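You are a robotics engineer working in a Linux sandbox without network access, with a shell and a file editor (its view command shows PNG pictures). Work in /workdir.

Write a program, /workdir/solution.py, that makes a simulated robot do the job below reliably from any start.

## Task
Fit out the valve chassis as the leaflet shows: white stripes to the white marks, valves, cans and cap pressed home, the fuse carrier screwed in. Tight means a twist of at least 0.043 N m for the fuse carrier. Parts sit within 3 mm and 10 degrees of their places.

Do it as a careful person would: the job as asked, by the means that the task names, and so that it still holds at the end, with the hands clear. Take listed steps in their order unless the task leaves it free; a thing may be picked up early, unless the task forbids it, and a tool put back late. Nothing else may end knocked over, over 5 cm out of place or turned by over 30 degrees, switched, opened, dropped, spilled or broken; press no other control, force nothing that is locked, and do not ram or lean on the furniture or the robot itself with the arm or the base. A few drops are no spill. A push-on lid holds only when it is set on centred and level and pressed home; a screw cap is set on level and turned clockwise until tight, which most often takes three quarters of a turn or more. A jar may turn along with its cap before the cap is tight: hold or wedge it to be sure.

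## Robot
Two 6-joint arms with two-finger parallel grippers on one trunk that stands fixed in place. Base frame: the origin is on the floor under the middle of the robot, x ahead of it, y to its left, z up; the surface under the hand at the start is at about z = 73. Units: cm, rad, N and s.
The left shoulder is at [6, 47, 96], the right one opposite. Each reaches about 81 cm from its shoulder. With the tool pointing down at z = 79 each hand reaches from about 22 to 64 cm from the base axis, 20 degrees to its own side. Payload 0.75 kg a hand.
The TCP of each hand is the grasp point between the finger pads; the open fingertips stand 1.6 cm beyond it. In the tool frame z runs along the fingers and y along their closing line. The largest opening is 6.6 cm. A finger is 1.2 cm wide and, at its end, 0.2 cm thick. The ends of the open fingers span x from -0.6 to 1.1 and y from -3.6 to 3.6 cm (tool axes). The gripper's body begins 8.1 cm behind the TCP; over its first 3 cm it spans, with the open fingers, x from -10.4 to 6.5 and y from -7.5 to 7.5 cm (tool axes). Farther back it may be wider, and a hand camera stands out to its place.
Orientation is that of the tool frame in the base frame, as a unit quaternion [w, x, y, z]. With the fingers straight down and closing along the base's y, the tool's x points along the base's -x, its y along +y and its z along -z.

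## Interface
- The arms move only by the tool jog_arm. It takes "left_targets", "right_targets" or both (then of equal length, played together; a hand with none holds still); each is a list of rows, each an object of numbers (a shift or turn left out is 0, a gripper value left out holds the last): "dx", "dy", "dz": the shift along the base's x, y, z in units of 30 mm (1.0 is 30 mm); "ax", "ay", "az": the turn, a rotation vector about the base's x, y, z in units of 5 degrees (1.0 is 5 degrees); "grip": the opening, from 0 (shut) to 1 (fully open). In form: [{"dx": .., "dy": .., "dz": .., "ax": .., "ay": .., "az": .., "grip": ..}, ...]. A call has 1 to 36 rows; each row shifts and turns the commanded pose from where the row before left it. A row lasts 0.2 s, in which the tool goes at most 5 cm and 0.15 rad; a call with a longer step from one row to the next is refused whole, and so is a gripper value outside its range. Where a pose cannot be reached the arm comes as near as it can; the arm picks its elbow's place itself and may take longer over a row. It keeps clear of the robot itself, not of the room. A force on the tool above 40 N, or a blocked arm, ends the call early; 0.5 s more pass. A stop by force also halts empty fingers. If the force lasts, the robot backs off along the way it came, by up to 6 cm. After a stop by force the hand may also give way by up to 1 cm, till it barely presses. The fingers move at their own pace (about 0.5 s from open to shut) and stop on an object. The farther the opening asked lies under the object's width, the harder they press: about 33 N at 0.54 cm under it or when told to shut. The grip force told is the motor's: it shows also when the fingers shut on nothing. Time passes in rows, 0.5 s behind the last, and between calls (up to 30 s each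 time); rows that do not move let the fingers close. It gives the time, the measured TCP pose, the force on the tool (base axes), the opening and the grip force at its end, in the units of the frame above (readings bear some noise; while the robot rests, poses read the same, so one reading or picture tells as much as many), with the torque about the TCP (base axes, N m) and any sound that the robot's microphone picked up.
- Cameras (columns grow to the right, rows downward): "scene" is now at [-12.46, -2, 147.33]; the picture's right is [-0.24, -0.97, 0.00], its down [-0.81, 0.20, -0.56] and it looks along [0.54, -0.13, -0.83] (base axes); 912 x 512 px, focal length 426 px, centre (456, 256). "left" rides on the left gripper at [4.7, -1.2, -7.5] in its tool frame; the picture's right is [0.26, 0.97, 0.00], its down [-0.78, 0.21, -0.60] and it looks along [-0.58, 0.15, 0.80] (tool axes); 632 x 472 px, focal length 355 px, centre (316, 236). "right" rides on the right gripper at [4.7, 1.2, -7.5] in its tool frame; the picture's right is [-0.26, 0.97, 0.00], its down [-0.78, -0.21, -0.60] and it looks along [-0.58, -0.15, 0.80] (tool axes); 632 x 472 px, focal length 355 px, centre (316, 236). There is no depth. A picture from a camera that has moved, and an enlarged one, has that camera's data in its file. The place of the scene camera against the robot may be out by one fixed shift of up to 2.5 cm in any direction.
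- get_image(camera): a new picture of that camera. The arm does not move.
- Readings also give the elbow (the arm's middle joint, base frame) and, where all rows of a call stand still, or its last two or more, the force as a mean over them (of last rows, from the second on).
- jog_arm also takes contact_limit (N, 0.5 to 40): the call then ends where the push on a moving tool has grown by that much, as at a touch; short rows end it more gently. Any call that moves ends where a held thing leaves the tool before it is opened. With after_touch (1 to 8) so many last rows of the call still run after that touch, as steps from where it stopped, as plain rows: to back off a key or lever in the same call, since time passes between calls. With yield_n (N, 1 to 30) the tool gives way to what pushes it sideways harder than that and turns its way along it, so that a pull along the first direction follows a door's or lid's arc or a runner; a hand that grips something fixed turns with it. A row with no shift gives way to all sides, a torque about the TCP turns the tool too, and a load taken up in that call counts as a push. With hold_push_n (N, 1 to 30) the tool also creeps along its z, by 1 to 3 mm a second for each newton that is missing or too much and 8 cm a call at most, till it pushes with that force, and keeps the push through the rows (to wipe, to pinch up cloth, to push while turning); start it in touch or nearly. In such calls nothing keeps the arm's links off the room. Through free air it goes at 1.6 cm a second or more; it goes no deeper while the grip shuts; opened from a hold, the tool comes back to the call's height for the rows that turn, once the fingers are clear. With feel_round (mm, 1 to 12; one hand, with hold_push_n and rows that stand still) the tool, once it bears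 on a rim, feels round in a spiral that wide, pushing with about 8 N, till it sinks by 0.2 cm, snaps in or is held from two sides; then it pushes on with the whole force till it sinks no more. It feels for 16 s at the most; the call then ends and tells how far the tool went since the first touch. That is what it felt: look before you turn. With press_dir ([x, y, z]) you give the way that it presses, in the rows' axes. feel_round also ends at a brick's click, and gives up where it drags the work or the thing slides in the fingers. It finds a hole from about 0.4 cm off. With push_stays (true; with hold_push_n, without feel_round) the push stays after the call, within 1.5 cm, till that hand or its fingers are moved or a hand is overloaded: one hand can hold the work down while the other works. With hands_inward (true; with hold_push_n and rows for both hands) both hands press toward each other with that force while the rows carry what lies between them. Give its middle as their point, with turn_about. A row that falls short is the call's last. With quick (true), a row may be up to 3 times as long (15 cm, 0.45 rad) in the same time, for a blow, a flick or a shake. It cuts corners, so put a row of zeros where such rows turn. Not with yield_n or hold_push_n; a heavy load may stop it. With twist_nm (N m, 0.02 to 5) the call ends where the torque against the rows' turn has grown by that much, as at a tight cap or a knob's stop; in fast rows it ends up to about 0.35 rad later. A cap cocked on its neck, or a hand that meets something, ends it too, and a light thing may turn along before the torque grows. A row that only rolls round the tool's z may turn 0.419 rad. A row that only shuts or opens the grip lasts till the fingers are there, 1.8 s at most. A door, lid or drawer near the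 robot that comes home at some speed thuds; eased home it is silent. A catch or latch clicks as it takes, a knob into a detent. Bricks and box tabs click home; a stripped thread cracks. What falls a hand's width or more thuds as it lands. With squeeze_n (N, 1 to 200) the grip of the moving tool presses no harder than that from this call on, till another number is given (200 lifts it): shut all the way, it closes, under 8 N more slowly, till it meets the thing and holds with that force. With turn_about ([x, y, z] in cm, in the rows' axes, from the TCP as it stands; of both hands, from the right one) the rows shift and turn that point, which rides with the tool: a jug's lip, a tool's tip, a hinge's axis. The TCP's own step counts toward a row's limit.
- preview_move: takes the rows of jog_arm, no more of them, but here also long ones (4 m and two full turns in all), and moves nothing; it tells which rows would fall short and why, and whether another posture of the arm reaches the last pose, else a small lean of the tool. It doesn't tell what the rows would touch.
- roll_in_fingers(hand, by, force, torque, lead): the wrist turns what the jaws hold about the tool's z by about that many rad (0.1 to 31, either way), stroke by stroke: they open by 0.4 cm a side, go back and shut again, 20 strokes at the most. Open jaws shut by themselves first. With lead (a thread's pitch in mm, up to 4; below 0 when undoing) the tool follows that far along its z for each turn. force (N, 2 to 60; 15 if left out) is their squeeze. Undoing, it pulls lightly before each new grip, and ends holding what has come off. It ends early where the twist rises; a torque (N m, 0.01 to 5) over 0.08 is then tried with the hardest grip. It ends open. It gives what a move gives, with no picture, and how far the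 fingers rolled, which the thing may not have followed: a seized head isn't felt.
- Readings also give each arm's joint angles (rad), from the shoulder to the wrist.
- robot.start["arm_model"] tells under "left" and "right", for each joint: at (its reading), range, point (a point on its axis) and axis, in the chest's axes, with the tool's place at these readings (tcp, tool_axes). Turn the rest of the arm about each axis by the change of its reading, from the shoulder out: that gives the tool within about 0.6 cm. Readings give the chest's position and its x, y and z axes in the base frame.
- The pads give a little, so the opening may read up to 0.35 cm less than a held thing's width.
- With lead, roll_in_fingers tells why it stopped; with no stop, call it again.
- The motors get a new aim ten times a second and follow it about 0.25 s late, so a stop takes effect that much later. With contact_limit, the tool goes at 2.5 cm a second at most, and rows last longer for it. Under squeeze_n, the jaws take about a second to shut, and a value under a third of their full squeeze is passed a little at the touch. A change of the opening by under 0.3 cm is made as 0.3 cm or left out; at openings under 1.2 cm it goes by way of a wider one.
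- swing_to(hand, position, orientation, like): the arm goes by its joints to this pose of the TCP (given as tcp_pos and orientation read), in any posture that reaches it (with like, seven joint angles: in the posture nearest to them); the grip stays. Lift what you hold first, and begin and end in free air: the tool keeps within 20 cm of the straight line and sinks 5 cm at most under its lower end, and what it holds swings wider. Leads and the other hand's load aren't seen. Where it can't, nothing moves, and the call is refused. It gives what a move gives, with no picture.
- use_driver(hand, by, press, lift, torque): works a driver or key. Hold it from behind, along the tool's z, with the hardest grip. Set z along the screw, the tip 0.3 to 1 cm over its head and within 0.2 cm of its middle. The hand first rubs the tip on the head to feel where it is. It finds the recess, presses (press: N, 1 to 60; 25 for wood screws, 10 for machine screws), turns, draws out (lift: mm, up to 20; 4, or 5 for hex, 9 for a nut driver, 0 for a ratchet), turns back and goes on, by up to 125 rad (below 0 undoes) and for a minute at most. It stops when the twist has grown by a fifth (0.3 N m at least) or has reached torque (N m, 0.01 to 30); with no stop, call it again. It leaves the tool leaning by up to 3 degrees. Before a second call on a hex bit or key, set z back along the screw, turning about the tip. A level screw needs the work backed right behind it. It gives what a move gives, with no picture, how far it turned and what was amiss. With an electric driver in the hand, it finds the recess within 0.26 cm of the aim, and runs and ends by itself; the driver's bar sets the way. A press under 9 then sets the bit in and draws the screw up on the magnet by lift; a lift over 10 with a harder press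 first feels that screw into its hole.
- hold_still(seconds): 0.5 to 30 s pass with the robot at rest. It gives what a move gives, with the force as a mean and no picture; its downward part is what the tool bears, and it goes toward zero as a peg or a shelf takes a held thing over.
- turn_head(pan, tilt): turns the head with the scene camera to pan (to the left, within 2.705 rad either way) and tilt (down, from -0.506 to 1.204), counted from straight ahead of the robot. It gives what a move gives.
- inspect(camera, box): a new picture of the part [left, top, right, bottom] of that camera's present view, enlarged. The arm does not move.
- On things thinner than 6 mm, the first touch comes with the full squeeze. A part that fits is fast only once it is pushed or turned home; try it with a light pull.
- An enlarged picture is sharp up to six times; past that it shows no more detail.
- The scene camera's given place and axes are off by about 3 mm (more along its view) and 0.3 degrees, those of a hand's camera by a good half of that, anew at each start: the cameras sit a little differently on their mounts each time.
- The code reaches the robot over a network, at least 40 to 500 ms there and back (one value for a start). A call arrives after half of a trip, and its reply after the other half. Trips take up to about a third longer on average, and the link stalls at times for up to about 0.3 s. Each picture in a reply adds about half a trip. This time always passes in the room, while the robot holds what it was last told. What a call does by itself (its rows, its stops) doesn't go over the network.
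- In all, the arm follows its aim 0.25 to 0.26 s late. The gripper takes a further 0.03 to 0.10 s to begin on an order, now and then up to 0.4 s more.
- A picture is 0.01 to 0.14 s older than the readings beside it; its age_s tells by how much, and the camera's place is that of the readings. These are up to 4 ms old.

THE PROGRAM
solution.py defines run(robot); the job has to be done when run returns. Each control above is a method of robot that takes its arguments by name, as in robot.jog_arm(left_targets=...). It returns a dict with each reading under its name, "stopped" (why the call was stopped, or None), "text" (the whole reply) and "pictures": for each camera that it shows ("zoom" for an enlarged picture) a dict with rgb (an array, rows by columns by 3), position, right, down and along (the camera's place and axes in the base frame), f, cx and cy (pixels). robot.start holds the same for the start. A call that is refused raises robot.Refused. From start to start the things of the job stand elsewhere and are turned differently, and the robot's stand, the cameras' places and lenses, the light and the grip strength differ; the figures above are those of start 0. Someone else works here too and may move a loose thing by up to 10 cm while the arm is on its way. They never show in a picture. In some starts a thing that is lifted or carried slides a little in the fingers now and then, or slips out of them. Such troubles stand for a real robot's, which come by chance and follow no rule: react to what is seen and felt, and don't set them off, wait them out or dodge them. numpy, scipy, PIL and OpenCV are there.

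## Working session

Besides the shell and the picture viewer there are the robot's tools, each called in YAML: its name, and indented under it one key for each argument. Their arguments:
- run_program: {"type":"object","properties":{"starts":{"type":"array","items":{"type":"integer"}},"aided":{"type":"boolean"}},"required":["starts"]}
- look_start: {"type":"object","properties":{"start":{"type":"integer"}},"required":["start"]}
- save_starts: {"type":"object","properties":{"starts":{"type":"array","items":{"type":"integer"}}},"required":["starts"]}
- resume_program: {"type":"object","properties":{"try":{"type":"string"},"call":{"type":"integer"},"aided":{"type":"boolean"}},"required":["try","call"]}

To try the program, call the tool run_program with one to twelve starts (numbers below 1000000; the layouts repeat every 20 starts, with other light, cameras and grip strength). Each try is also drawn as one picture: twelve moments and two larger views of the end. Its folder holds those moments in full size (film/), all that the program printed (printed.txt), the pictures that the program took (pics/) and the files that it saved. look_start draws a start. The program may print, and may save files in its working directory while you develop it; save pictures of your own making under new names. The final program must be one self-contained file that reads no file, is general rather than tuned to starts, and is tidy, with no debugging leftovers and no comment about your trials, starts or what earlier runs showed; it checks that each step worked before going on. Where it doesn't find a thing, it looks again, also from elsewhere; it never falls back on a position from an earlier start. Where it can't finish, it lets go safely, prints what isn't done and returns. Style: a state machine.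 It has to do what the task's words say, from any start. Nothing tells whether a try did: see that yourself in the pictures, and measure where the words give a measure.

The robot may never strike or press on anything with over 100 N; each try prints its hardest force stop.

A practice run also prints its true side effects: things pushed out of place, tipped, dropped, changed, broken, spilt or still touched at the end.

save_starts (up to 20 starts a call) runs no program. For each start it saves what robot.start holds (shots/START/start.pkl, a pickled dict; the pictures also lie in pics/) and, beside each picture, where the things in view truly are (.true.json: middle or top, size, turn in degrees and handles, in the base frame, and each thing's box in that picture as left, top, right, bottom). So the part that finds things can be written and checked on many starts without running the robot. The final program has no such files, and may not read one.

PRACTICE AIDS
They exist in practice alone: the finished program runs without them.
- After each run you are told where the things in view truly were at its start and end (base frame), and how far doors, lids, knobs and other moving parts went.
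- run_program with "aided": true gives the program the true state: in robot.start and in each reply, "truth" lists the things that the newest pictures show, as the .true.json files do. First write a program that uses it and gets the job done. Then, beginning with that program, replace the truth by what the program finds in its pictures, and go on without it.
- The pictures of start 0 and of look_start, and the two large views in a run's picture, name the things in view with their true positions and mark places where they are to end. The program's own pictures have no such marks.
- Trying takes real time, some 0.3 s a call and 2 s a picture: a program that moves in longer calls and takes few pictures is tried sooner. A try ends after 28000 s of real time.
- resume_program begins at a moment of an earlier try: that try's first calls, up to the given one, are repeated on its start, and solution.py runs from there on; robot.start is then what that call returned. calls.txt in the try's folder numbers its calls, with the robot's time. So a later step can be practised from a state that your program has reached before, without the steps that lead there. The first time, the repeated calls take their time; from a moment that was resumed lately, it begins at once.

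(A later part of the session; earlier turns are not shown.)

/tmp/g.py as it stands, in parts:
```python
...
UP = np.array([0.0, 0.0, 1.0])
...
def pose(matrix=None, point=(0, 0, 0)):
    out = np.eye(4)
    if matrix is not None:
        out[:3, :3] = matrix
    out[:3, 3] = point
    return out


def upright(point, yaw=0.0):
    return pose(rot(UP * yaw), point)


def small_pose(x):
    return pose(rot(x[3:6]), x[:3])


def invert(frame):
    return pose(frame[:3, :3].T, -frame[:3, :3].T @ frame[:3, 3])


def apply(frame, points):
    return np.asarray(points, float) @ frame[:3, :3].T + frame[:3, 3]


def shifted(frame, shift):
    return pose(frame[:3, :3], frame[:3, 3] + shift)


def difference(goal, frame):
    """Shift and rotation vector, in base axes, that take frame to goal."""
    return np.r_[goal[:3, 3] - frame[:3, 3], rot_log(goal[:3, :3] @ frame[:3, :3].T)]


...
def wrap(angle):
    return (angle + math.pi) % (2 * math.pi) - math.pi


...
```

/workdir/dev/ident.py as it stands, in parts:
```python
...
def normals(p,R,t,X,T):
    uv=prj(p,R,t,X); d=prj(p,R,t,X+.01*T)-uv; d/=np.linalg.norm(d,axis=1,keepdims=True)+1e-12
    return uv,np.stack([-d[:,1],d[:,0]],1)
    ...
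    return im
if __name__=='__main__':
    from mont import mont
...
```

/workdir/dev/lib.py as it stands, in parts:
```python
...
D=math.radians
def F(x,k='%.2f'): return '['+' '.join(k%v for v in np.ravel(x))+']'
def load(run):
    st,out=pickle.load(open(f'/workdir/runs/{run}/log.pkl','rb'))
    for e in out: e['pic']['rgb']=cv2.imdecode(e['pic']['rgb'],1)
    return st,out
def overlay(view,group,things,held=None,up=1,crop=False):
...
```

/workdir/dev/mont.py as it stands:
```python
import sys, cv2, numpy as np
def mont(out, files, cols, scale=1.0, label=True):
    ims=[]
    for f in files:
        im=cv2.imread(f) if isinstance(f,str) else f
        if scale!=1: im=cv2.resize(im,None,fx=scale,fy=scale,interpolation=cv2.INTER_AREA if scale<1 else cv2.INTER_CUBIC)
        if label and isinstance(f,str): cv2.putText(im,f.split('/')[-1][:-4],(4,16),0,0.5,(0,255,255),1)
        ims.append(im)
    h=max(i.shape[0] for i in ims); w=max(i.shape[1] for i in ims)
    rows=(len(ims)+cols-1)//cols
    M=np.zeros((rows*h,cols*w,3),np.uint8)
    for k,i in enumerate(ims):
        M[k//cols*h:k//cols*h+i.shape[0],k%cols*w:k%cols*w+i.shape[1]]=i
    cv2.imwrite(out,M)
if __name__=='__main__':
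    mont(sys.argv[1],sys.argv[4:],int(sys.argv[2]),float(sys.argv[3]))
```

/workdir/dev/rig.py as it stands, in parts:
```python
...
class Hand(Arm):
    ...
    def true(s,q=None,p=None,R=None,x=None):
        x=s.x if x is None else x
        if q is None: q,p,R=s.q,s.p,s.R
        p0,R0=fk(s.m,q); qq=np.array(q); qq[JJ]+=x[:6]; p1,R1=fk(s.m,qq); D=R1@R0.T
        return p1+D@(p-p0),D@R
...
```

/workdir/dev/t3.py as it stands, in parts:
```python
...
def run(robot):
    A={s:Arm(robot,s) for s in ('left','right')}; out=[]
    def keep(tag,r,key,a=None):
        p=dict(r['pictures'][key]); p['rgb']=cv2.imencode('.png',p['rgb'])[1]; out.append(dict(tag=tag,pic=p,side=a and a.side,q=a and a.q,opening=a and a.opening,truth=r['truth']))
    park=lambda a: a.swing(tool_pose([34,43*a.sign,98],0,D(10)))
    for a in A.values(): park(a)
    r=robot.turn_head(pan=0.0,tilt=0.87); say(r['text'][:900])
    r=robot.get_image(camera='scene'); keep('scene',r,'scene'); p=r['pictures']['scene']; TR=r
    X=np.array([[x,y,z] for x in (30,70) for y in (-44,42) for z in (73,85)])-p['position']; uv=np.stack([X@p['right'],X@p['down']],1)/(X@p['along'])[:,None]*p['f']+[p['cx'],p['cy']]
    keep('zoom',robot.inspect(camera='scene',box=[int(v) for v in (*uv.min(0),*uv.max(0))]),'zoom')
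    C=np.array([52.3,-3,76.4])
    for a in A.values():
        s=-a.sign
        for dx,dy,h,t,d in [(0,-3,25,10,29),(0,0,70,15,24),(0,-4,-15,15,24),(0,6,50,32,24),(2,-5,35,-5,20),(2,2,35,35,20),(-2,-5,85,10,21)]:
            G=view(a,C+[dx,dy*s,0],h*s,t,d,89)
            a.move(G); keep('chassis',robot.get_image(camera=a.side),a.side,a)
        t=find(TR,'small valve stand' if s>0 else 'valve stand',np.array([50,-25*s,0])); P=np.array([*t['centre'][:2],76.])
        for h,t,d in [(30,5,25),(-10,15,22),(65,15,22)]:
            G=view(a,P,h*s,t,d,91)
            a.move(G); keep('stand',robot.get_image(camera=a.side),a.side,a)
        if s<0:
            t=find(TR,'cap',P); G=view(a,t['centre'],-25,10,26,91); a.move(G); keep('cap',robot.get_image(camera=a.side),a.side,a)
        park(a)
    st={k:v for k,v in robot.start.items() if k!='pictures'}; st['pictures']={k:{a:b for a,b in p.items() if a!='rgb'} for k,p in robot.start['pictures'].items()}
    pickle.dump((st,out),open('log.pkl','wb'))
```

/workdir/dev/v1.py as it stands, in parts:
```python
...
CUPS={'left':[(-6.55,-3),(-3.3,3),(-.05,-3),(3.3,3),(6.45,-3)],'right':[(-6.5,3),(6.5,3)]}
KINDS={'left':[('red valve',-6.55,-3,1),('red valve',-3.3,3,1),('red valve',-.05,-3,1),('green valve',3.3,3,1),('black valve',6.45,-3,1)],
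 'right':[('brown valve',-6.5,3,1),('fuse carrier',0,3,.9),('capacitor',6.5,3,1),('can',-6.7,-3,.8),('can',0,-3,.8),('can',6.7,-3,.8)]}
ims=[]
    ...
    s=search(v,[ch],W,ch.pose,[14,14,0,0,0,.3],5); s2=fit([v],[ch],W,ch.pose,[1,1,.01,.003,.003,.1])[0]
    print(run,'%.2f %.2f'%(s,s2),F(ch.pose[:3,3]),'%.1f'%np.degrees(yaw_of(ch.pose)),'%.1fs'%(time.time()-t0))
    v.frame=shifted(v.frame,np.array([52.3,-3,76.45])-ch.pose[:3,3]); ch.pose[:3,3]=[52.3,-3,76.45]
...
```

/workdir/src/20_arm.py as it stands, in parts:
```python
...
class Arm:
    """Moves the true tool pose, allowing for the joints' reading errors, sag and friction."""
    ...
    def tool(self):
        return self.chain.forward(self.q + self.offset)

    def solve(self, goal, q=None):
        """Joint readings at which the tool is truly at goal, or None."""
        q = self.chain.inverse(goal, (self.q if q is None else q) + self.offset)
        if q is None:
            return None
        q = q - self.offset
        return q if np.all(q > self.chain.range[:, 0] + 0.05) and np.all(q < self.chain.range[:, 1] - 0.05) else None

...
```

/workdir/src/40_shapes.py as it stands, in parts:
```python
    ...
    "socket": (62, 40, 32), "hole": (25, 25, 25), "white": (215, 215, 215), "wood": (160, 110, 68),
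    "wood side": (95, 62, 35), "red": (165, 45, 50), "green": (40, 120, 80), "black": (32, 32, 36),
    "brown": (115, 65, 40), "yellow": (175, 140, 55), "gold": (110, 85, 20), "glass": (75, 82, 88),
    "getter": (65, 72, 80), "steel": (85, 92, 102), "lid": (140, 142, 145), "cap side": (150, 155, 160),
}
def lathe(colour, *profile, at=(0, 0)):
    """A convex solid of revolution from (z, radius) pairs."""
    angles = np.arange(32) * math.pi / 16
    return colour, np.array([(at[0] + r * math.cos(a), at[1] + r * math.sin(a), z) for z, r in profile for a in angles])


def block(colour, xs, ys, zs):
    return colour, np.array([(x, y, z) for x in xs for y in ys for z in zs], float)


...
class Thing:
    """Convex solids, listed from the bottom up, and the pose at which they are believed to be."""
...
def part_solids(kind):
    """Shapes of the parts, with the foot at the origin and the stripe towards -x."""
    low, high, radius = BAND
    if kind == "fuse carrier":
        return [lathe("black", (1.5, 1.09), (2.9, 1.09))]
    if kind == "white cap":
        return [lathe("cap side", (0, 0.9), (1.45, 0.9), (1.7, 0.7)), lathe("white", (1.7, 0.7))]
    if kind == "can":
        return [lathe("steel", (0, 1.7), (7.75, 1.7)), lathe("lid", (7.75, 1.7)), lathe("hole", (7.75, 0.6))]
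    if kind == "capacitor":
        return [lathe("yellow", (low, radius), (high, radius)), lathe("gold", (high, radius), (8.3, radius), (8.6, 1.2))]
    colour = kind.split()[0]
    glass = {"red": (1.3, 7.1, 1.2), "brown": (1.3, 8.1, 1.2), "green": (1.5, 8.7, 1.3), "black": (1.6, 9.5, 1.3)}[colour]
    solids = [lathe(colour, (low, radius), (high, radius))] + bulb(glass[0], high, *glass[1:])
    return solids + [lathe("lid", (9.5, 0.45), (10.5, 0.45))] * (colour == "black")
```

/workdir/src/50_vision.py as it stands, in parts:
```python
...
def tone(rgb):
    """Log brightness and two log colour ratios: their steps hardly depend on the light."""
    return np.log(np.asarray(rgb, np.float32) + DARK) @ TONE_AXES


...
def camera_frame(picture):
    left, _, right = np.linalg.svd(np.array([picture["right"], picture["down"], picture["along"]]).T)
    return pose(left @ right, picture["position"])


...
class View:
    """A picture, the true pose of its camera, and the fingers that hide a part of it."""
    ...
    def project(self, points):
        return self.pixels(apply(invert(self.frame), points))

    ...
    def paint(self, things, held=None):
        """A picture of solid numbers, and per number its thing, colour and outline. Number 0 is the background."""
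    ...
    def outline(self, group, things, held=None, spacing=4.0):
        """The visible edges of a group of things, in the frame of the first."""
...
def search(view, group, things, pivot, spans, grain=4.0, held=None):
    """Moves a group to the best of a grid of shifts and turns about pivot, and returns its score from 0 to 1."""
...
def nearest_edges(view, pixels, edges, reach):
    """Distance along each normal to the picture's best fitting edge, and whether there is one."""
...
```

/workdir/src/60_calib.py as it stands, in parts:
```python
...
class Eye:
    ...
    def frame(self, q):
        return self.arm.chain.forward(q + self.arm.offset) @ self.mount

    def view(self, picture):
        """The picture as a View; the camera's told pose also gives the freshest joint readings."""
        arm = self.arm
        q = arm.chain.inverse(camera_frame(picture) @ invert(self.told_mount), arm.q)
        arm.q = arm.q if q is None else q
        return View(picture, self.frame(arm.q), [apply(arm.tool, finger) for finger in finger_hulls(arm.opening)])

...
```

View /workdir/view/a.png

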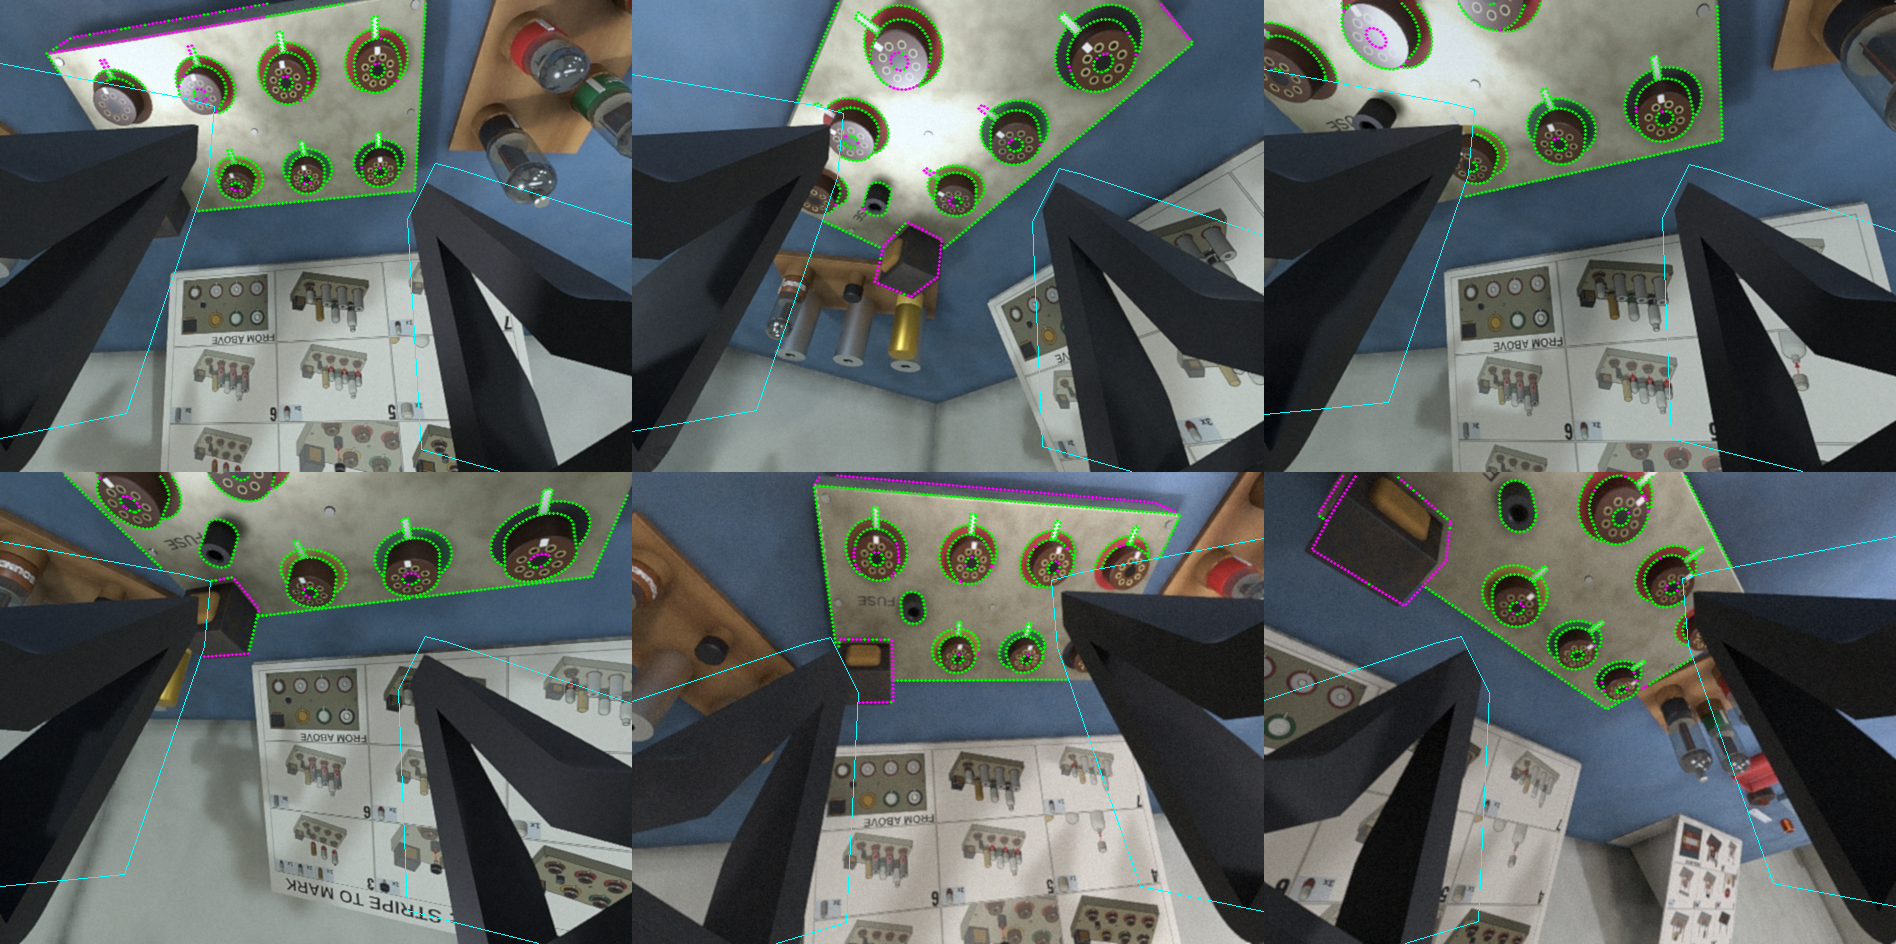

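```bash
cd /workdir/dev; cat > v3.py <<'E'
from lib import *
class R: pass
ims=[]
for run,C,chp in pickle.load(open('cal.pkl','rb')):
    st,out=load(run); r=R(); r.start=st
    for s in C:
        eye=Eye(Arm(r,s)); es=[e for e in out if e['side']==s]; im=np.mean([e['pic']['rgb'] for e in es],0)[...,::-1]; im=np.clip(im*1.6,0,255).astype(np.uint8); row=[]
        for sg in (-1,1):
            pts=np.array([(1.0,sg*3.3,1.6),(-.3,sg*3.3,1.6),(1.0,sg*3.5,1.6),(0,sg*3.3,0)])
            eye.error=np.zeros(6); u0=View(es[0]['pic'],eye.mount).project(pts); eye.error=C[s][1]; u1=View(es[0]['pic'],eye.mount).project(pts)
            a=(u0[0]-[28,22]).astype(int); c=cv2.resize(im[a[1]:a[1]+56,a[0]:a[0]+56],None,fx=4,fy=4,interpolation=cv2.INTER_CUBIC)
            for U,col in ((u0,(0,0,255)),(u1,(0,255,0))):
                for u in U[:3]: cv2.circle(c,tuple(((u-a+.5)*4).astype(int).tolist()),2,col,-1)
            row.append(c)
        ims.append((s,row))
mont('/workdir/view/a.png',[c for s in ('left','right') for k,row in ims if k==s for c in row],8)
E
python3 v3.py
```

```text
(no output)
```

View /workdir/view/a.png

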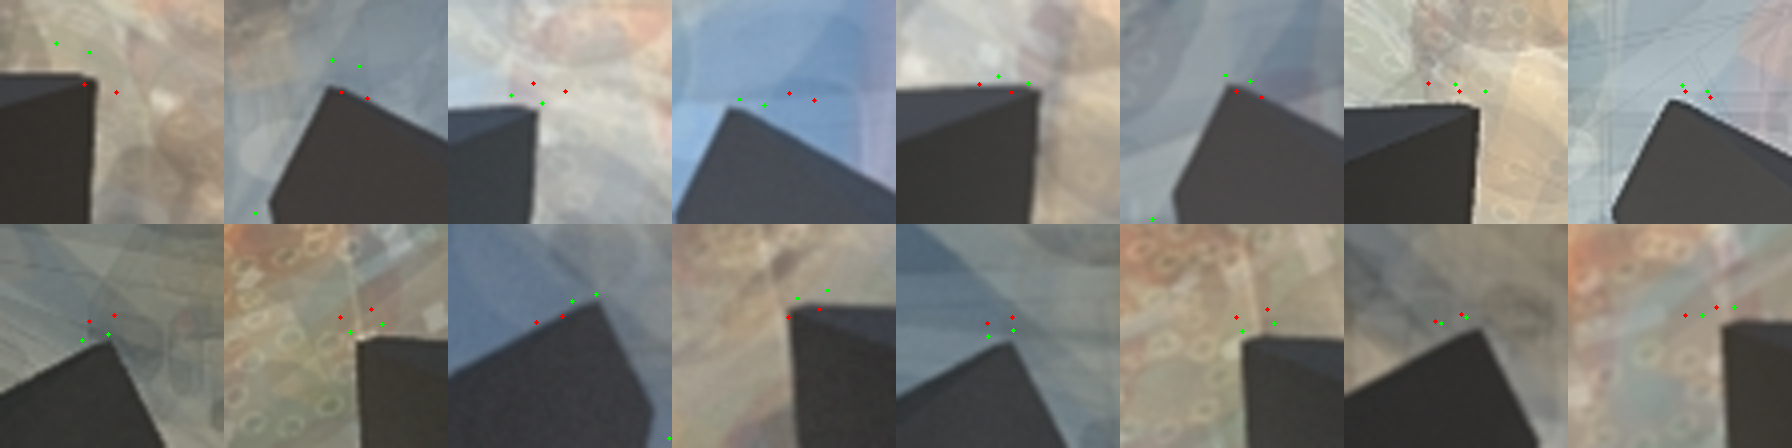

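```bash
cd /workdir/dev; cat > v4.py <<'E'
from lib import *
class R: pass
class S(str): pass
P=dict(lo=1.4,hi=3.5,br=1.45,neck=1.25,sh=.9,rr=1.3,rt=7.1,rd=1.2,nr=1.3,nt=8.1,nd=1.2,gr=1.5,gt=8.7,gd=1.3,kr=1.6,kt=9.5,kd=1.3,sr=.45,st=10.5,
 cr=1.45,c1=8.3,ct=8.6,c2=1.2,canr=1.7,cant=7.75,canh=.6,pr=.9,p1=1.45,pt=1.7,p2=.7,f0=1.5,f1=2.9,fr=1.09,
 Lx0=-9.5,Lx1=9.5,Ly0=-5.7,Ly1=5.7,Rx0=-9.5,Rx1=9.5,Ry0=-5.7,Ry1=5.7,bz=.8,cup=1.55,cupz=2.4,fcup=.9,lp=3.25,ly=3.,rp=6.5,rc=6.7,ry=3.,
 tx0=3.3,tx1=6.9,ty0=-12.6,ty1=-8.3,tz=3.95,ap=3.45,x0=-7.8,x1=7.75,y0=-13.,y1=13.,ring=2.148,sock=1.516,sz=1.44,hole=.454,m0=2.82,mw=.178,hx=-.18,hy=-6.665,hr=.9,hz=1.76)
if os.path.exists('P.json'): P.update(json.load(open('P.json')))
def build(kind,P):
    g=type('o',(),P)
    def bulb(r,t,d):
        arc=[(t-d+d*math.sin(a),r*math.cos(a)) for a in np.linspace(0,1.45,6)]
        return [lathe('glass',(g.hi,g.neck),(g.hi+g.sh,r),arc[0]),lathe('getter',*arc)]
    if kind=='chassis':
        sd=(g.x0,g.x1),(g.y0,g.y1); s=[block('apron',*sd,(-g.ap,0)),block('plate',*sd,(0,))]
        for c,*at in SOCKETS: s+=[lathe(c,(0,g.ring),at=at),block('white',(at[0]-g.m0,at[0]-1.5),(at[1]-g.mw,at[1]+g.mw),(0,)),lathe('socket',(0,g.sock),(g.sz,g.sock),at=at),lathe('hole',(g.sz,g.hole),at=at)]
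        s+=[lathe('black',(0,g.hr),(g.hz,g.hr),at=(g.hx,g.hy)),block('iron',(g.tx0,g.tx1),(g.ty0,g.ty1),(0,g.tz))]
    elif kind in 'LR':
        sd=(P[kind+'x0'],P[kind+'x1']),(P[kind+'y0'],P[kind+'y1']); s=[block('wood side',*sd,(0,g.bz)),block('wood',*sd,(g.bz,))]
        for k,x,y,z in places(kind,P):
            r=g.fcup if k[0]=='f' else g.cup
            if k!='can': s+=[lathe('wood side',(g.bz,r),(g.cupz,r),at=(x,y)),lathe('wood',(g.cupz,r),at=(x,y))]
    elif kind=='fuse carrier': s=[lathe('black',(g.f0,g.fr),(g.f1,g.fr))]
    elif kind=='white cap': s=[lathe('cap side',(0,g.pr),(g.p1,g.pr),(g.pt,g.p2)),lathe('white',(g.pt,g.p2))]
    elif kind=='can': s=[lathe('steel',(0,g.canr),(g.cant,g.canr)),lathe('lid',(g.cant,g.canr)),lathe('hole',(g.cant,g.canh))]
    elif kind=='capacitor': s=[lathe('yellow',(g.lo,g.br),(g.hi,g.br)),lathe('gold',(g.hi,g.cr),(g.c1,g.cr),(g.ct,g.c2))]
    else:
        c=kind.split()[0]; k=dict(red='r',brown='n',green='g',black='k')[c]; s=[lathe(c,(g.lo,g.br),(g.hi,g.br))]+bulb(P[k+'r'],P[k+'t'],P[k+'d'])
        if c=='black': s.append(lathe('lid',(g.kt,g.sr),(g.st,g.sr)))
    out=[]
    for i,(c,p) in enumerate(s): c=S(c); c.k=i; out.append((c,p))
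    return out
def places(k,P):
    g=type('o',(),P)
    if k=='L': return [(n,g.lp*(i-2),g.ly*(-1)**(i+1),1) for i,n in enumerate(['red valve']*3+['green valve','black valve'])]
    return [('brown valve',-g.rp,g.ry,1),('fuse carrier',0,g.ry,.9),('capacitor',g.rp,g.ry,1)]+[('can',g.rc*i,-g.ry,.8) for i in (-1,0,1)]
def group(kind,T,P):
    G=[Thing(kind,build(kind,P),T,kind in('L','R','chassis'))]
    if kind in 'LR': G+=[Thing(k,build(k,P),T@upright([x,y,z])) for k,x,y,z in places(kind,P)]
    return G
def pic(f):
    p=json.load(open(f+'.json')); p['rgb']=cv2.imread(f+'.png')[...,::-1]; return p
if __name__=='__main__':
  if not os.path.exists('obs.pkl'):
    O=[]
    for run,C,chp in pickle.load(open('cal.pkl','rb')):
        st,out=load(run); r=R(); r.start=st; TR={t['name']:t for e in out for t in e['truth']}
        for e in out:
            if not e['side']: continue
            eye=Eye(Arm(r,e['side'])); eye.arm.offset,eye.error,_=C[e['side']]; eye.arm.q=e['q']; eye.arm.opening=6.6; v=eye.view(e['pic'])
            if e['tag']=='chassis': k,T='chassis',chp
            elif e['tag']=='cap': k,T='white cap',upright([*TR['white top cap']['centre'][:2],73])
            else: t=TR['valve stand' if e['side']=='left' else 'small valve stand']; k=e['side'][0].upper(); T=upright([*t['centre'][:2],73],D(t['yaw']+90))
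            G=group(k,T,P)
            if k!='chassis':
                search(v,G,G,T,[1.2,1.2,0,0,0,.04*(k in 'LR')],3); s=fit([v],G,G,G[0].pose,[1,1,.3*(k in 'LR')+.01,.01,.01,.1*(k in 'LR')+.001])[0]; print(run,k,'%.2f'%s,F(G[0].pose[:3,3]-T[:3,3]),F(np.degrees(difference(G[0].pose,T)[3:])),F(chp[:3,3]-[52.3,-3,76.45]))
            O.append([v,k,G[0].pose,False])
    A='/workdir/runs/011_start0/pics/'; B='/workdir/runs/013_start0/pics/'
    for f,k,gh in [(A+'018_left','green valve',5.6),(A+'021_left','green valve',5.6),(A+'068_left','black valve',5.6),(A+'071_left','black valve',5.6),(A+'122_left','white cap',1.8),(A+'160_left','red valve',5.3),(A+'164_left','red valve',5.3),(B+'306_left','red valve',5.3),(A+'209_right','can',6),(B+'233_right','capacitor',5.6),(B+'237_right','capacitor',5.6),(B+'020_right','fuse carrier',2.8)]:
        p=pic(f); side=f.split('_')[-1]; st=pickle.load(open('/workdir/shots/0/start.pkl','rb')); r=R(); r.start=st; eye=Eye(Arm(r,side)); v=View(p,camera_frame(p)); tool=v.frame@invert(eye.mount)
        piv=upright(tool[:3,3],math.atan2(-tool[0,1],tool[1,1])); G=group(k,shifted(piv,-UP*gh),P)
        s=search(v,G,G,piv,[.6,.4,1.2,.06,.06,0],4,G[0]); s2=fit([v],G,G,piv,[.5,.3,.5,.05,.08,.001],held=G[0])[0]; print(k,'%.2f %.2f'%(s,s2),F((invert(piv)@G[0].pose)[:3,3])); O.append([v,k,G[0].pose,True])
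    pickle.dump([(v.__dict__,*o) for v,*o in O],open('obs.pkl','wb'))
  O=[]
  for d,*o in pickle.load(open('obs.pkl','rb')): v=View.__new__(View); v.__dict__=d; O.append([v,*o])
  names=list(P); P0=dict(P)
  for it,reach in enumerate(map(int,sys.argv[1:])):
    H=np.eye(len(names))/.15**2; b=np.zeros(len(names))
    for n in ('rt','nt','gt','st','ct','cant','pt','f1','lo'): H[names.index(n),names.index(n)]+=1/.04**2; 
    cache={k:[group(k,np.eye(4),dict(P,**{n:P[n]+.01})) for n in names]+[group(k,np.eye(4),P)] for k in {o[1] for o in O}}
    for o in O:
        v,k,T,held=o; G=group(k,T,P); h=G[0] if held else None; small=k in('white cap','fuse carrier')
        sig=np.array([.5,.5,.2,.02,.02,.001] if held or small else [.3,.3,.2,.01,.01,.02]); fit([v],G,G,T,sig,(reach,reach),h); o[2]=T=G[0].pose
        e=v.outline(G,G,h); X=apply(T,e.points); uv=v.project(X); gap,ok=nearest_edges(v,uv,e,reach); num,sol=v.paint(G,h); ids=num[tuple(np.rint(uv-e.normals*1.2).astype(int).T[::-1])]
        J=np.zeros((len(uv),len(names))); base=cache[k][-1]
        for i in set(ids):
            th,c,_=sol[i]
            if th is None: continue
            ti=G.index(th); m=ids==i; p0=apply(base[ti].pose,base[ti].solids[c.k][1]); h0=(v.project(apply(T,p0))@e.normals[m].T).max(0)
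            for j,g in enumerate(cache[k][:-1]):
                p1=apply(g[ti].pose,g[ti].solids[c.k][1])
                if np.abs(p1-p0).max()>1e-6: J[m,j]=((v.project(apply(T,p1))@e.normals[m].T).max(0)-h0)/.01
        ok&=np.abs(J).max(1)<300
        K=np.array([((v.project(apply(T@small_pose(a*1e-4),e.points))-uv)*e.normals).sum(1)*1e4 for a in np.eye(6)]).T; w=ok/(1+(gap/(reach/3))**2)*.5
        KK=np.linalg.inv(K.T*w@K+np.diag(1/sig**2)); JK=J.T*w@K; H+=J.T*w@J-JK@KK@JK.T; b+=J.T@(w*gap)-JK@KK@(K.T@(w*gap))
    d=np.linalg.solve(H,b)*1.3
    for n,x in zip(names,d): P[n]+=x
    print('it',it,np.abs(d).max(),flush=True)
  print(' '.join('%s=%.3f'%(n,P[n]) for n in names)); json.dump(P,open('P.json','w')); pickle.dump([(v.__dict__,*o) for v,*o in O],open('obs.pkl','wb'))
  ims=[]
  for v,k,T,held in O:
      if held: G=group(k,T,P); ims.append(overlay(v,G,G,G[0],1.5,True))
  mont('/workdir/view/a.png',[ims[i] for i in (0,2,4,5,7,8,9,11)],8)
E
rm -f P.json obs.pkl; python3 v4.py 10 8 8 6 5 4 4 3 3 3
```

```text
016_start11 L 0.68 [0.83 -0.20 0.14] [0.17 0.08 -0.55] [0.73 -0.24 -0.11]
016_start11 L 0.73 [0.80 -0.31 0.06] [0.10 -0.08 -0.48] [0.73 -0.24 -0.11]
016_start11 L 0.67 [0.85 -0.16 0.06] [0.20 0.12 -0.89] [0.73 -0.24 -0.11]
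016_start11 white cap 0.70 [0.91 -0.20 0.00] [0.01 0.02 -0.00] [0.73 -0.24 -0.11]
016_start11 R 0.85 [0.49 -0.35 0.19] [-0.07 -0.04 -0.16] [0.73 -0.24 -0.11]
016_start11 R 0.76 [0.50 -0.26 0.16] [0.10 -0.25 -0.20] [0.73 -0.24 -0.11]
016_start11 R 0.70 [0.55 -0.38 0.13] [-0.04 0.01 -0.13] [0.73 -0.24 -0.11]
016_start29 L 0.72 [-0.15 0.26 0.07] [0.03 0.03 0.05] [0.09 0.25 -0.07]
016_start29 L 0.71 [-0.18 0.19 0.10] [-0.04 -0.08 0.04] [0.09 0.25 -0.07]
016_start29 L 0.67 [-0.10 0.27 0.01] [0.08 -0.12 0.01] [0.09 0.25 -0.07]
016_start29 white cap 0.52 [-0.14 0.20 0.00] [-0.01 0.01 0.00] [0.09 0.25 -0.07]
016_start29 R 0.77 [-0.11 0.06 0.23] [-0.11 -0.24 -0.02] [0.09 0.25 -0.07]
016_start29 R 0.69 [-0.09 0.14 0.18] [-0.03 -0.43 0.04] [0.09 0.25 -0.07]
016_start29 R 0.74 [-0.07 -0.02 0.25] [-0.46 -0.00 0.05] [0.09 0.25 -0.07]
016_start36 L 0.68 [0.05 0.16 0.12] [0.07 0.03 0.47] [0.15 0.15 -0.11]
016_start36 L 0.70 [0.10 0.05 0.14] [-0.11 -0.07 0.47] [0.15 0.15 -0.11]
016_start36 L 0.66 [0.12 0.17 0.09] [-0.13 -0.02 0.20] [0.15 0.15 -0.11]
016_start36 white cap 0.58 [0.12 0.16 0.00] [-0.01 0.00 0.00] [0.15 0.15 -0.11]
016_start36 R 0.72 [0.06 0.01 -0.01] [-0.31 0.27 0.73] [0.15 0.15 -0.11]
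016_start36 R 0.77 [0.00 0.08 0.02] [-0.13 0.31 0.78] [0.15 0.15 -0.11]
016_start36 R 0.62 [0.07 -0.02 -0.03] [-0.12 -0.01 0.81] [0.15 0.15 -0.11]
016_start45 L 0.79 [0.20 0.16 0.09] [0.05 0.09 -0.10] [0.41 0.14 -0.08]
016_start45 L 0.77 [0.16 0.10 0.07] [-0.05 0.06 -0.17] [0.41 0.14 -0.08]
016_start45 L 0.72 [0.27 0.17 0.00] [-0.01 -0.04 -0.29] [0.41 0.14 -0.08]
016_start45 white cap 0.62 [0.22 0.18 0.00] [-0.01 0.01 -0.00] [0.41 0.14 -0.08]
016_start45 R 0.77 [0.43 -0.04 0.03] [-0.31 0.17 0.55] [0.41 0.14 -0.08]
016_start45 R 0.74 [0.37 0.10 0.06] [-0.13 0.15 0.48] [0.41 0.14 -0.08]
016_start45 R 0.68 [0.42 -0.02 -0.05] [-0.15 0.15 0.53] [0.41 0.14 -0.08]
green valve 0.70 0.66 [0.41 0.36 -5.80]
green valve 0.68 0.63 [0.31 0.33 -5.80]
black valve 0.68 0.57 [0.36 0.44 -5.74]
black valve 0.68 0.61 [-0.26 0.37 -5.53]
white cap 0.87 0.94 [-0.46 0.19 -2.63]
red valve 0.72 0.63 [0.36 0.31 -5.60]
red valve 0.68 0.69 [0.43 0.28 -5.61]
red valve 0.66 0.68 [0.27 0.32 -5.61]
can 0.80 0.86 [-0.38 0.40 -6.08]
capacitor 0.41 0.51 [-0.05 0.41 -7.12]
capacitor 0.38 0.53 [0.03 0.43 -7.15]
fuse carrier 0.72 0.75 [0.01 0.16 -3.88]
it 0 0.33571753890826
it 1 0.22245493336871727
it 2 0.08601245387985629
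it 3 0.034931945924369004
it 4 0.03022877387559022
it 5 0.044578703645364835
it 6 0.0685204624924919
it 7 0.029008496484226643
it 8 0.019536558746242966
it 9 0.013928153529062069
lo=1.439 hi=3.366 br=1.401 neck=1.263 sh=0.750 rr=1.228 rt=7.081 rd=1.442 nr=1.250 nt=8.188 nd=1.299 gr=1.432 gt=8.605 gd=1.369 kr=1.541 kt=9.204 kd=1.304 sr=0.413 st=10.182 cr=1.393 c1=8.271 ct=8.473 c2=1.262 canr=1.706 cant=7.696 canh=0.559 pr=0.890 p1=1.562 pt=1.674 p2=0.891 f0=1.580 f1=2.825 fr=1.039 Lx0=-9.212 Lx1=9.164 Ly0=-5.533 Ly1=5.479 Rx0=-9.370 Rx1=9.350 Ry0=-5.634 Ry1=5.624 bz=0.779 cup=1.507 cupz=2.951 fcup=0.878 lp=3.153 ly=2.902 rp=6.399 rc=6.585 ry=2.951 tx0=3.686 tx1=7.219 ty0=-12.781 ty1=-8.511 tz=3.977 ap=3.055 x0=-7.778 x1=7.753 y0=-13.039 y1=13.012 ring=2.150 sock=1.514 sz=1.454 hole=0.446 m0=2.823 mw=0.181 hx=-0.184 hy=-6.668 hr=0.891 hz=1.809
```

View /workdir/view/a.png

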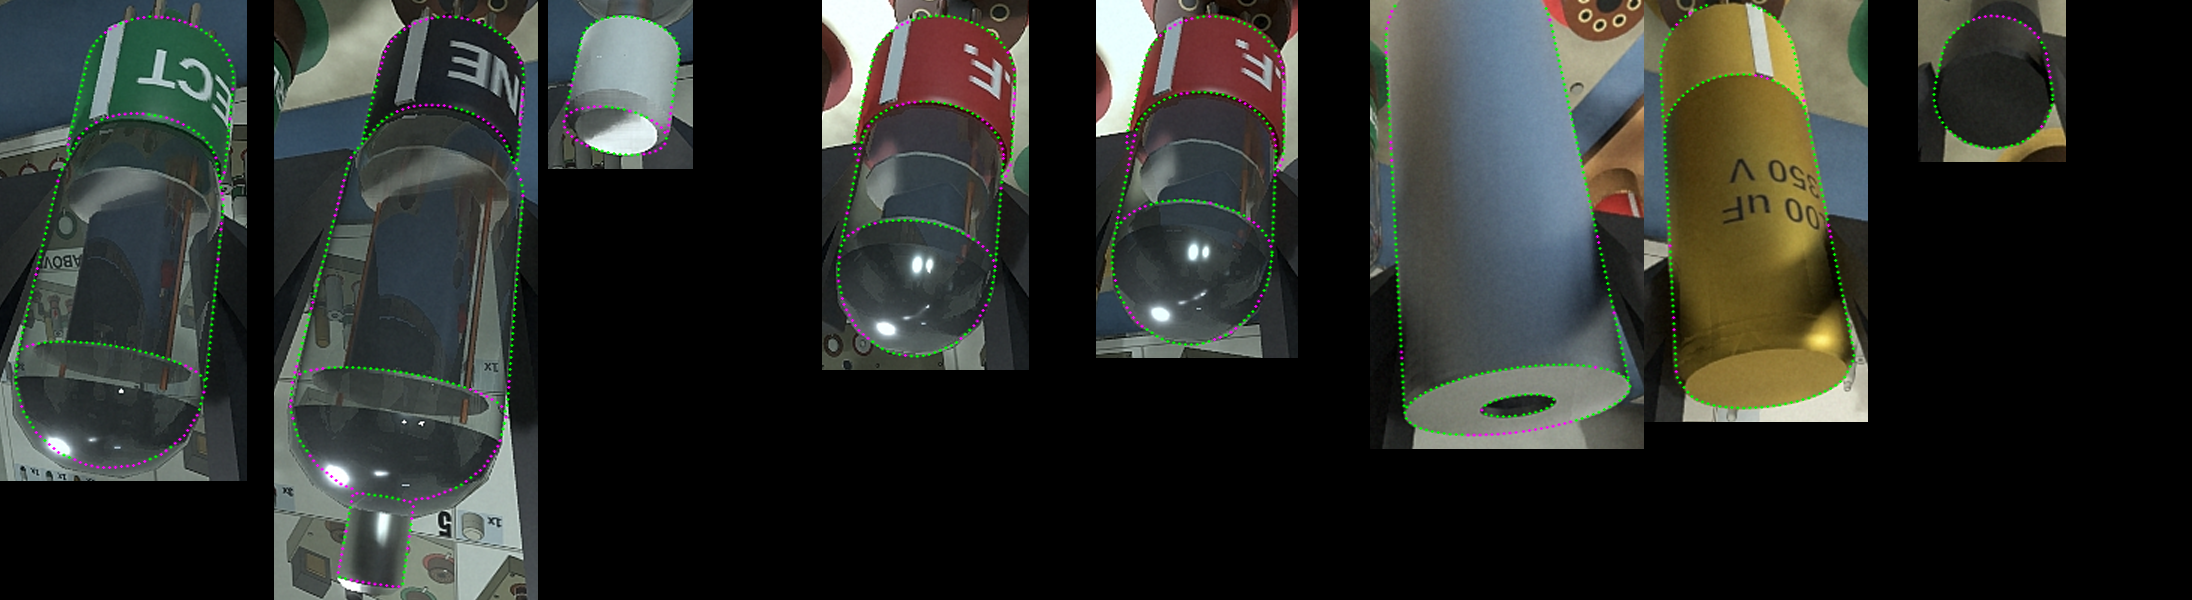

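```bash
cd /workdir/dev; python3 - <<'E'
from lib import *
import collections
A=collections.defaultdict(list); Z=collections.defaultdict(list)
for n in range(20):
    T=json.load(open(f'/workdir/shots/{n}/pics/000_scene.true.json'))['things']
    for t in T:
        Z[t['name']].append(t['size']+t['foot_top_z']+[t['centre'][2]])
        if 'stand' in t['name']:
            M=invert(upright([*t['centre'][:2],73],D(t['yaw']+90)))
            for u in T:
                p=apply(M,u['centre'])
                if abs(p[0])<9 and abs(p[1])<5 and u is not t and 'cap'!=u['name'][-3:]: A[t['name'],u['name'],round(p[0]/3.3)].append([*p[:2],wrap(D(u['yaw']-t['yaw']))*57.3])
for k in sorted(A): print(k,F(np.mean(A[k],0),'%.3f'),len(A[k]))
for k in Z: print(k,F(np.mean(Z[k],0)))
E
```

```text
('small valve stand', 'brown valve', -2) [-6.508 2.978 -30.002] 20
('small valve stand', 'fuse carrier', 0) [-0.005 2.990 -180.013] 20
('small valve stand', 'plug-in capacitor', 2) [6.482 2.992 35.003] 20
('small valve stand', 'screening can', -2) [-6.700 -3.023 -180.013] 20
('small valve stand', 'screening can', 0) [0.008 -3.012 -180.013] 20
('small valve stand', 'screening can', 2) [6.703 -3.009 -180.013] 20
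('valve stand', 'black valve', 2) [6.500 -2.996 -15.001] 17
('valve stand', 'green valve', 1) [3.300 3.001 45.003] 17
('valve stand', 'red valve', -2) [-6.493 -3.014 25.002] 17
('valve stand', 'red valve', -1) [-3.288 2.993 -40.003] 17
('valve stand', 'red valve', 0) [0.003 -2.991 10.001] 17
fuse carrier [2.20 2.20 2.90 73.90 76.80 75.30]
black valve [3.20 3.20 10.50 74.00 84.50 79.20]
green valve [3.00 3.00 8.70 74.00 82.70 78.40]
plug-in capacitor [2.90 2.90 8.60 74.00 82.60 78.30]
white top cap [1.80 1.80 1.70 73.00 74.70 73.80]
red valve [2.90 2.90 7.10 74.00 81.10 77.60]
screening can [3.40 3.40 7.80 73.80 81.50 77.70]
brown valve [2.90 2.90 8.10 74.00 82.10 78.10]
small valve stand [11.40 19.00 2.40 73.00 75.40 74.20]
valve chassis [26.00 15.60 7.40 73.00 80.40 76.70]
valve stand [11.40 19.00 2.40 73.00 75.40 74.20]
leaflet [42.00 19.30 26.50 73.00 99.50 86.30]
new winding [5.20 5.20 3.40 73.00 76.40 74.70]
transformer frame [17.00 11.00 10.60 73.00 83.60 78.30]
burnt winding [5.20 5.20 3.40 73.00 76.40 74.70]
```

```bash
cd /workdir/dev; python3 - <<'E'
s=open('v4.py').read()
s=s.replace("(n,g.lp*(i-2),g.ly*(-1)**(i+1),1)","(n,[-6.5,-3.3,0,3.3,6.5][i],g.ly*(-1)**(i+1),1)")
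s=s.replace("for n in ('rt','nt','gt','st','ct','cant','pt','f1','lo'): H[names.index(n),names.index(n)]+=1/.04**2; ","for n in ('ly','ry','rp','rc','cupz','st','ct','cant','pt','f1','Lx0','Lx1','Rx0','Rx1','canr','pr','fr','p2','p1'): H[names.index(n),names.index(n)]+=1e9")
s=s.replace("cant=7.75","cant=7.8").replace("p1=1.45,pt=1.7,p2=.7","p1=1.42,pt=1.7,p2=.72")
s=s.replace("[lathe('glass',(g.hi,g.neck),(g.hi+g.sh,r),arc[0]),lathe('getter',*arc)]","[lathe('glass',(g.hi,g.neck),(g.hi+g.sh,r),*arc)]")
s=s.replace("(g.ct,g.c2))]","(g.ct,g.c2)),lathe('yellow',(g.ct,g.c2))]")
s=s.replace("[.6,.4,1.2,.06,.06,0]","[.6,.4,1.4,.06,.06,0]")
open('v4.py','w').write(s)
E
rm -f P.json obs.pkl; python3 v4.py 10 8 8 6 5 4 4 3 3 3 | tail -3; python3 - <<'E'
import sys; sys.path.insert(0,'/workdir/dev')
from v4 import *
O=pickle.load(open('obs.pkl','rb')); print([ (k[0],round(T[2,3],2)) for d,k,T,h in O if not h and k!='chassis']); ims=[]
col={}
for i,(d,k,T,h) in enumerate(O):
    v=View.__new__(View); v.__dict__=d; G=group(k,T,P); num,sol=v.paint(G,G[0] if h else None)
    for j,(th,c,_) in enumerate(sol):
        m=cv2.erode((num==j).astype(np.uint8),np.ones((3,3)))>0
        if th is not None and m.sum()>15: col.setdefault(str(c),[]).append(np.median(v.rgb[m],0))
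    if k in 'LR' and i<36: ims.append(overlay(v,G,G,None,1.5,True))
for c in col: print(c,F(np.median(col[c],0),'%.0f'),F(np.std(tone(col[c]),0)))
mont('/workdir/view/b.png',[ims[i] for i in (0,1,4,7,8,10)],3)
E
```

```text
it 8 0.016549539857739628
it 9 0.014649175851863405
lo=1.518 hi=3.462 br=1.428 neck=1.306 sh=0.894 rr=1.237 rt=7.209 rd=1.076 nr=1.248 nt=7.987 nd=0.770 gr=1.484 gt=8.825 gd=1.227 kr=1.617 kt=9.562 kd=1.193 sr=0.450 st=10.500 cr=1.418 c1=8.371 ct=8.600 c2=1.311 canr=1.700 cant=7.800 canh=0.566 pr=0.900 p1=1.420 pt=1.700 p2=0.720 f0=1.707 f1=2.900 fr=1.090 Lx0=-9.500 Lx1=9.500 Ly0=-5.717 Ly1=5.673 Rx0=-9.500 Rx1=9.500 Ry0=-5.703 Ry1=5.721 bz=0.786 cup=1.547 cupz=2.400 fcup=0.878 lp=3.250 ly=3.000 rp=6.500 rc=6.700 ry=3.000 tx0=3.686 tx1=7.219 ty0=-12.781 ty1=-8.511 tz=3.977 ap=3.055 x0=-7.778 x1=7.753 y0=-13.039 y1=13.012 ring=2.150 sock=1.514 sz=1.454 hole=0.446 m0=2.823 mw=0.181 hx=-0.184 hy=-6.668 hr=0.891 hz=1.809
[('L', np.float64(73.13)), ('L', np.float64(73.06)), ('L', np.float64(73.03)), ('w', np.float64(73.35)), ('R', np.float64(73.14)), ('R', np.float64(73.1)), ('R', np.float64(73.12)), ('L', np.float64(73.08)), ('L', np.float64(73.07)), ('L', np.float64(73.03)), ('w', np.float64(73.32)), ('R', np.float64(73.2)), ('R', np.float64(73.15)), ('R', np.float64(73.19)), ('L', np.float64(73.12)), ('L', np.float64(73.12)), ('L', np.float64(73.07)), ('w', np.float64(73.24)), ('R', np.float64(72.95)), ('R', np.float64(72.97)), ('R', np.float64(72.95)), ('L', np.float64(73.08)), ('L', np.float64(73.07)), ('L', np.float64(73.0)), ('w', np.float64(73.26)), ('R', np.float64(72.98)), ('R', np.float64(73.01)), ('R', np.float64(72.92))]
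apron [69 76 73] [0.21 0.03 0.04]
plate [134 129 105] [0.18 0.03 0.04]
red [123 53 48] [0.17 0.09 0.05]
white [207 203 196] [0.14 0.03 0.03]
socket [75 52 38] [0.28 0.08 0.08]
hole [39 36 32] [0.38 0.05 0.07]
black [39 38 36] [0.17 0.03 0.04]
green [47 77 54] [0.09 0.08 0.04]
yellow [117 94 46] [0.14 0.03 0.09]
iron [44 39 31] [0.17 0.03 0.06]
brown [78 54 41] [0.25 0.05 0.06]
wood [94 70 48] [0.30 0.04 0.05]
wood side [68 47 25] [0.24 0.05 0.06]
glass [72 68 65] [0.13 0.06 0.05]
lid [115 114 106] [0.21 0.03 0.04]
cap side [130 135 134] [0.17 0.04 0.04]
gold [66 48 18] [0.13 0.05 0.05]
steel [64 50 46] [0.15 0.07 0.07]Traceback (most recent call last):
  File "<stdin>", line 12, in <module>
IndexError: list index out of range
```

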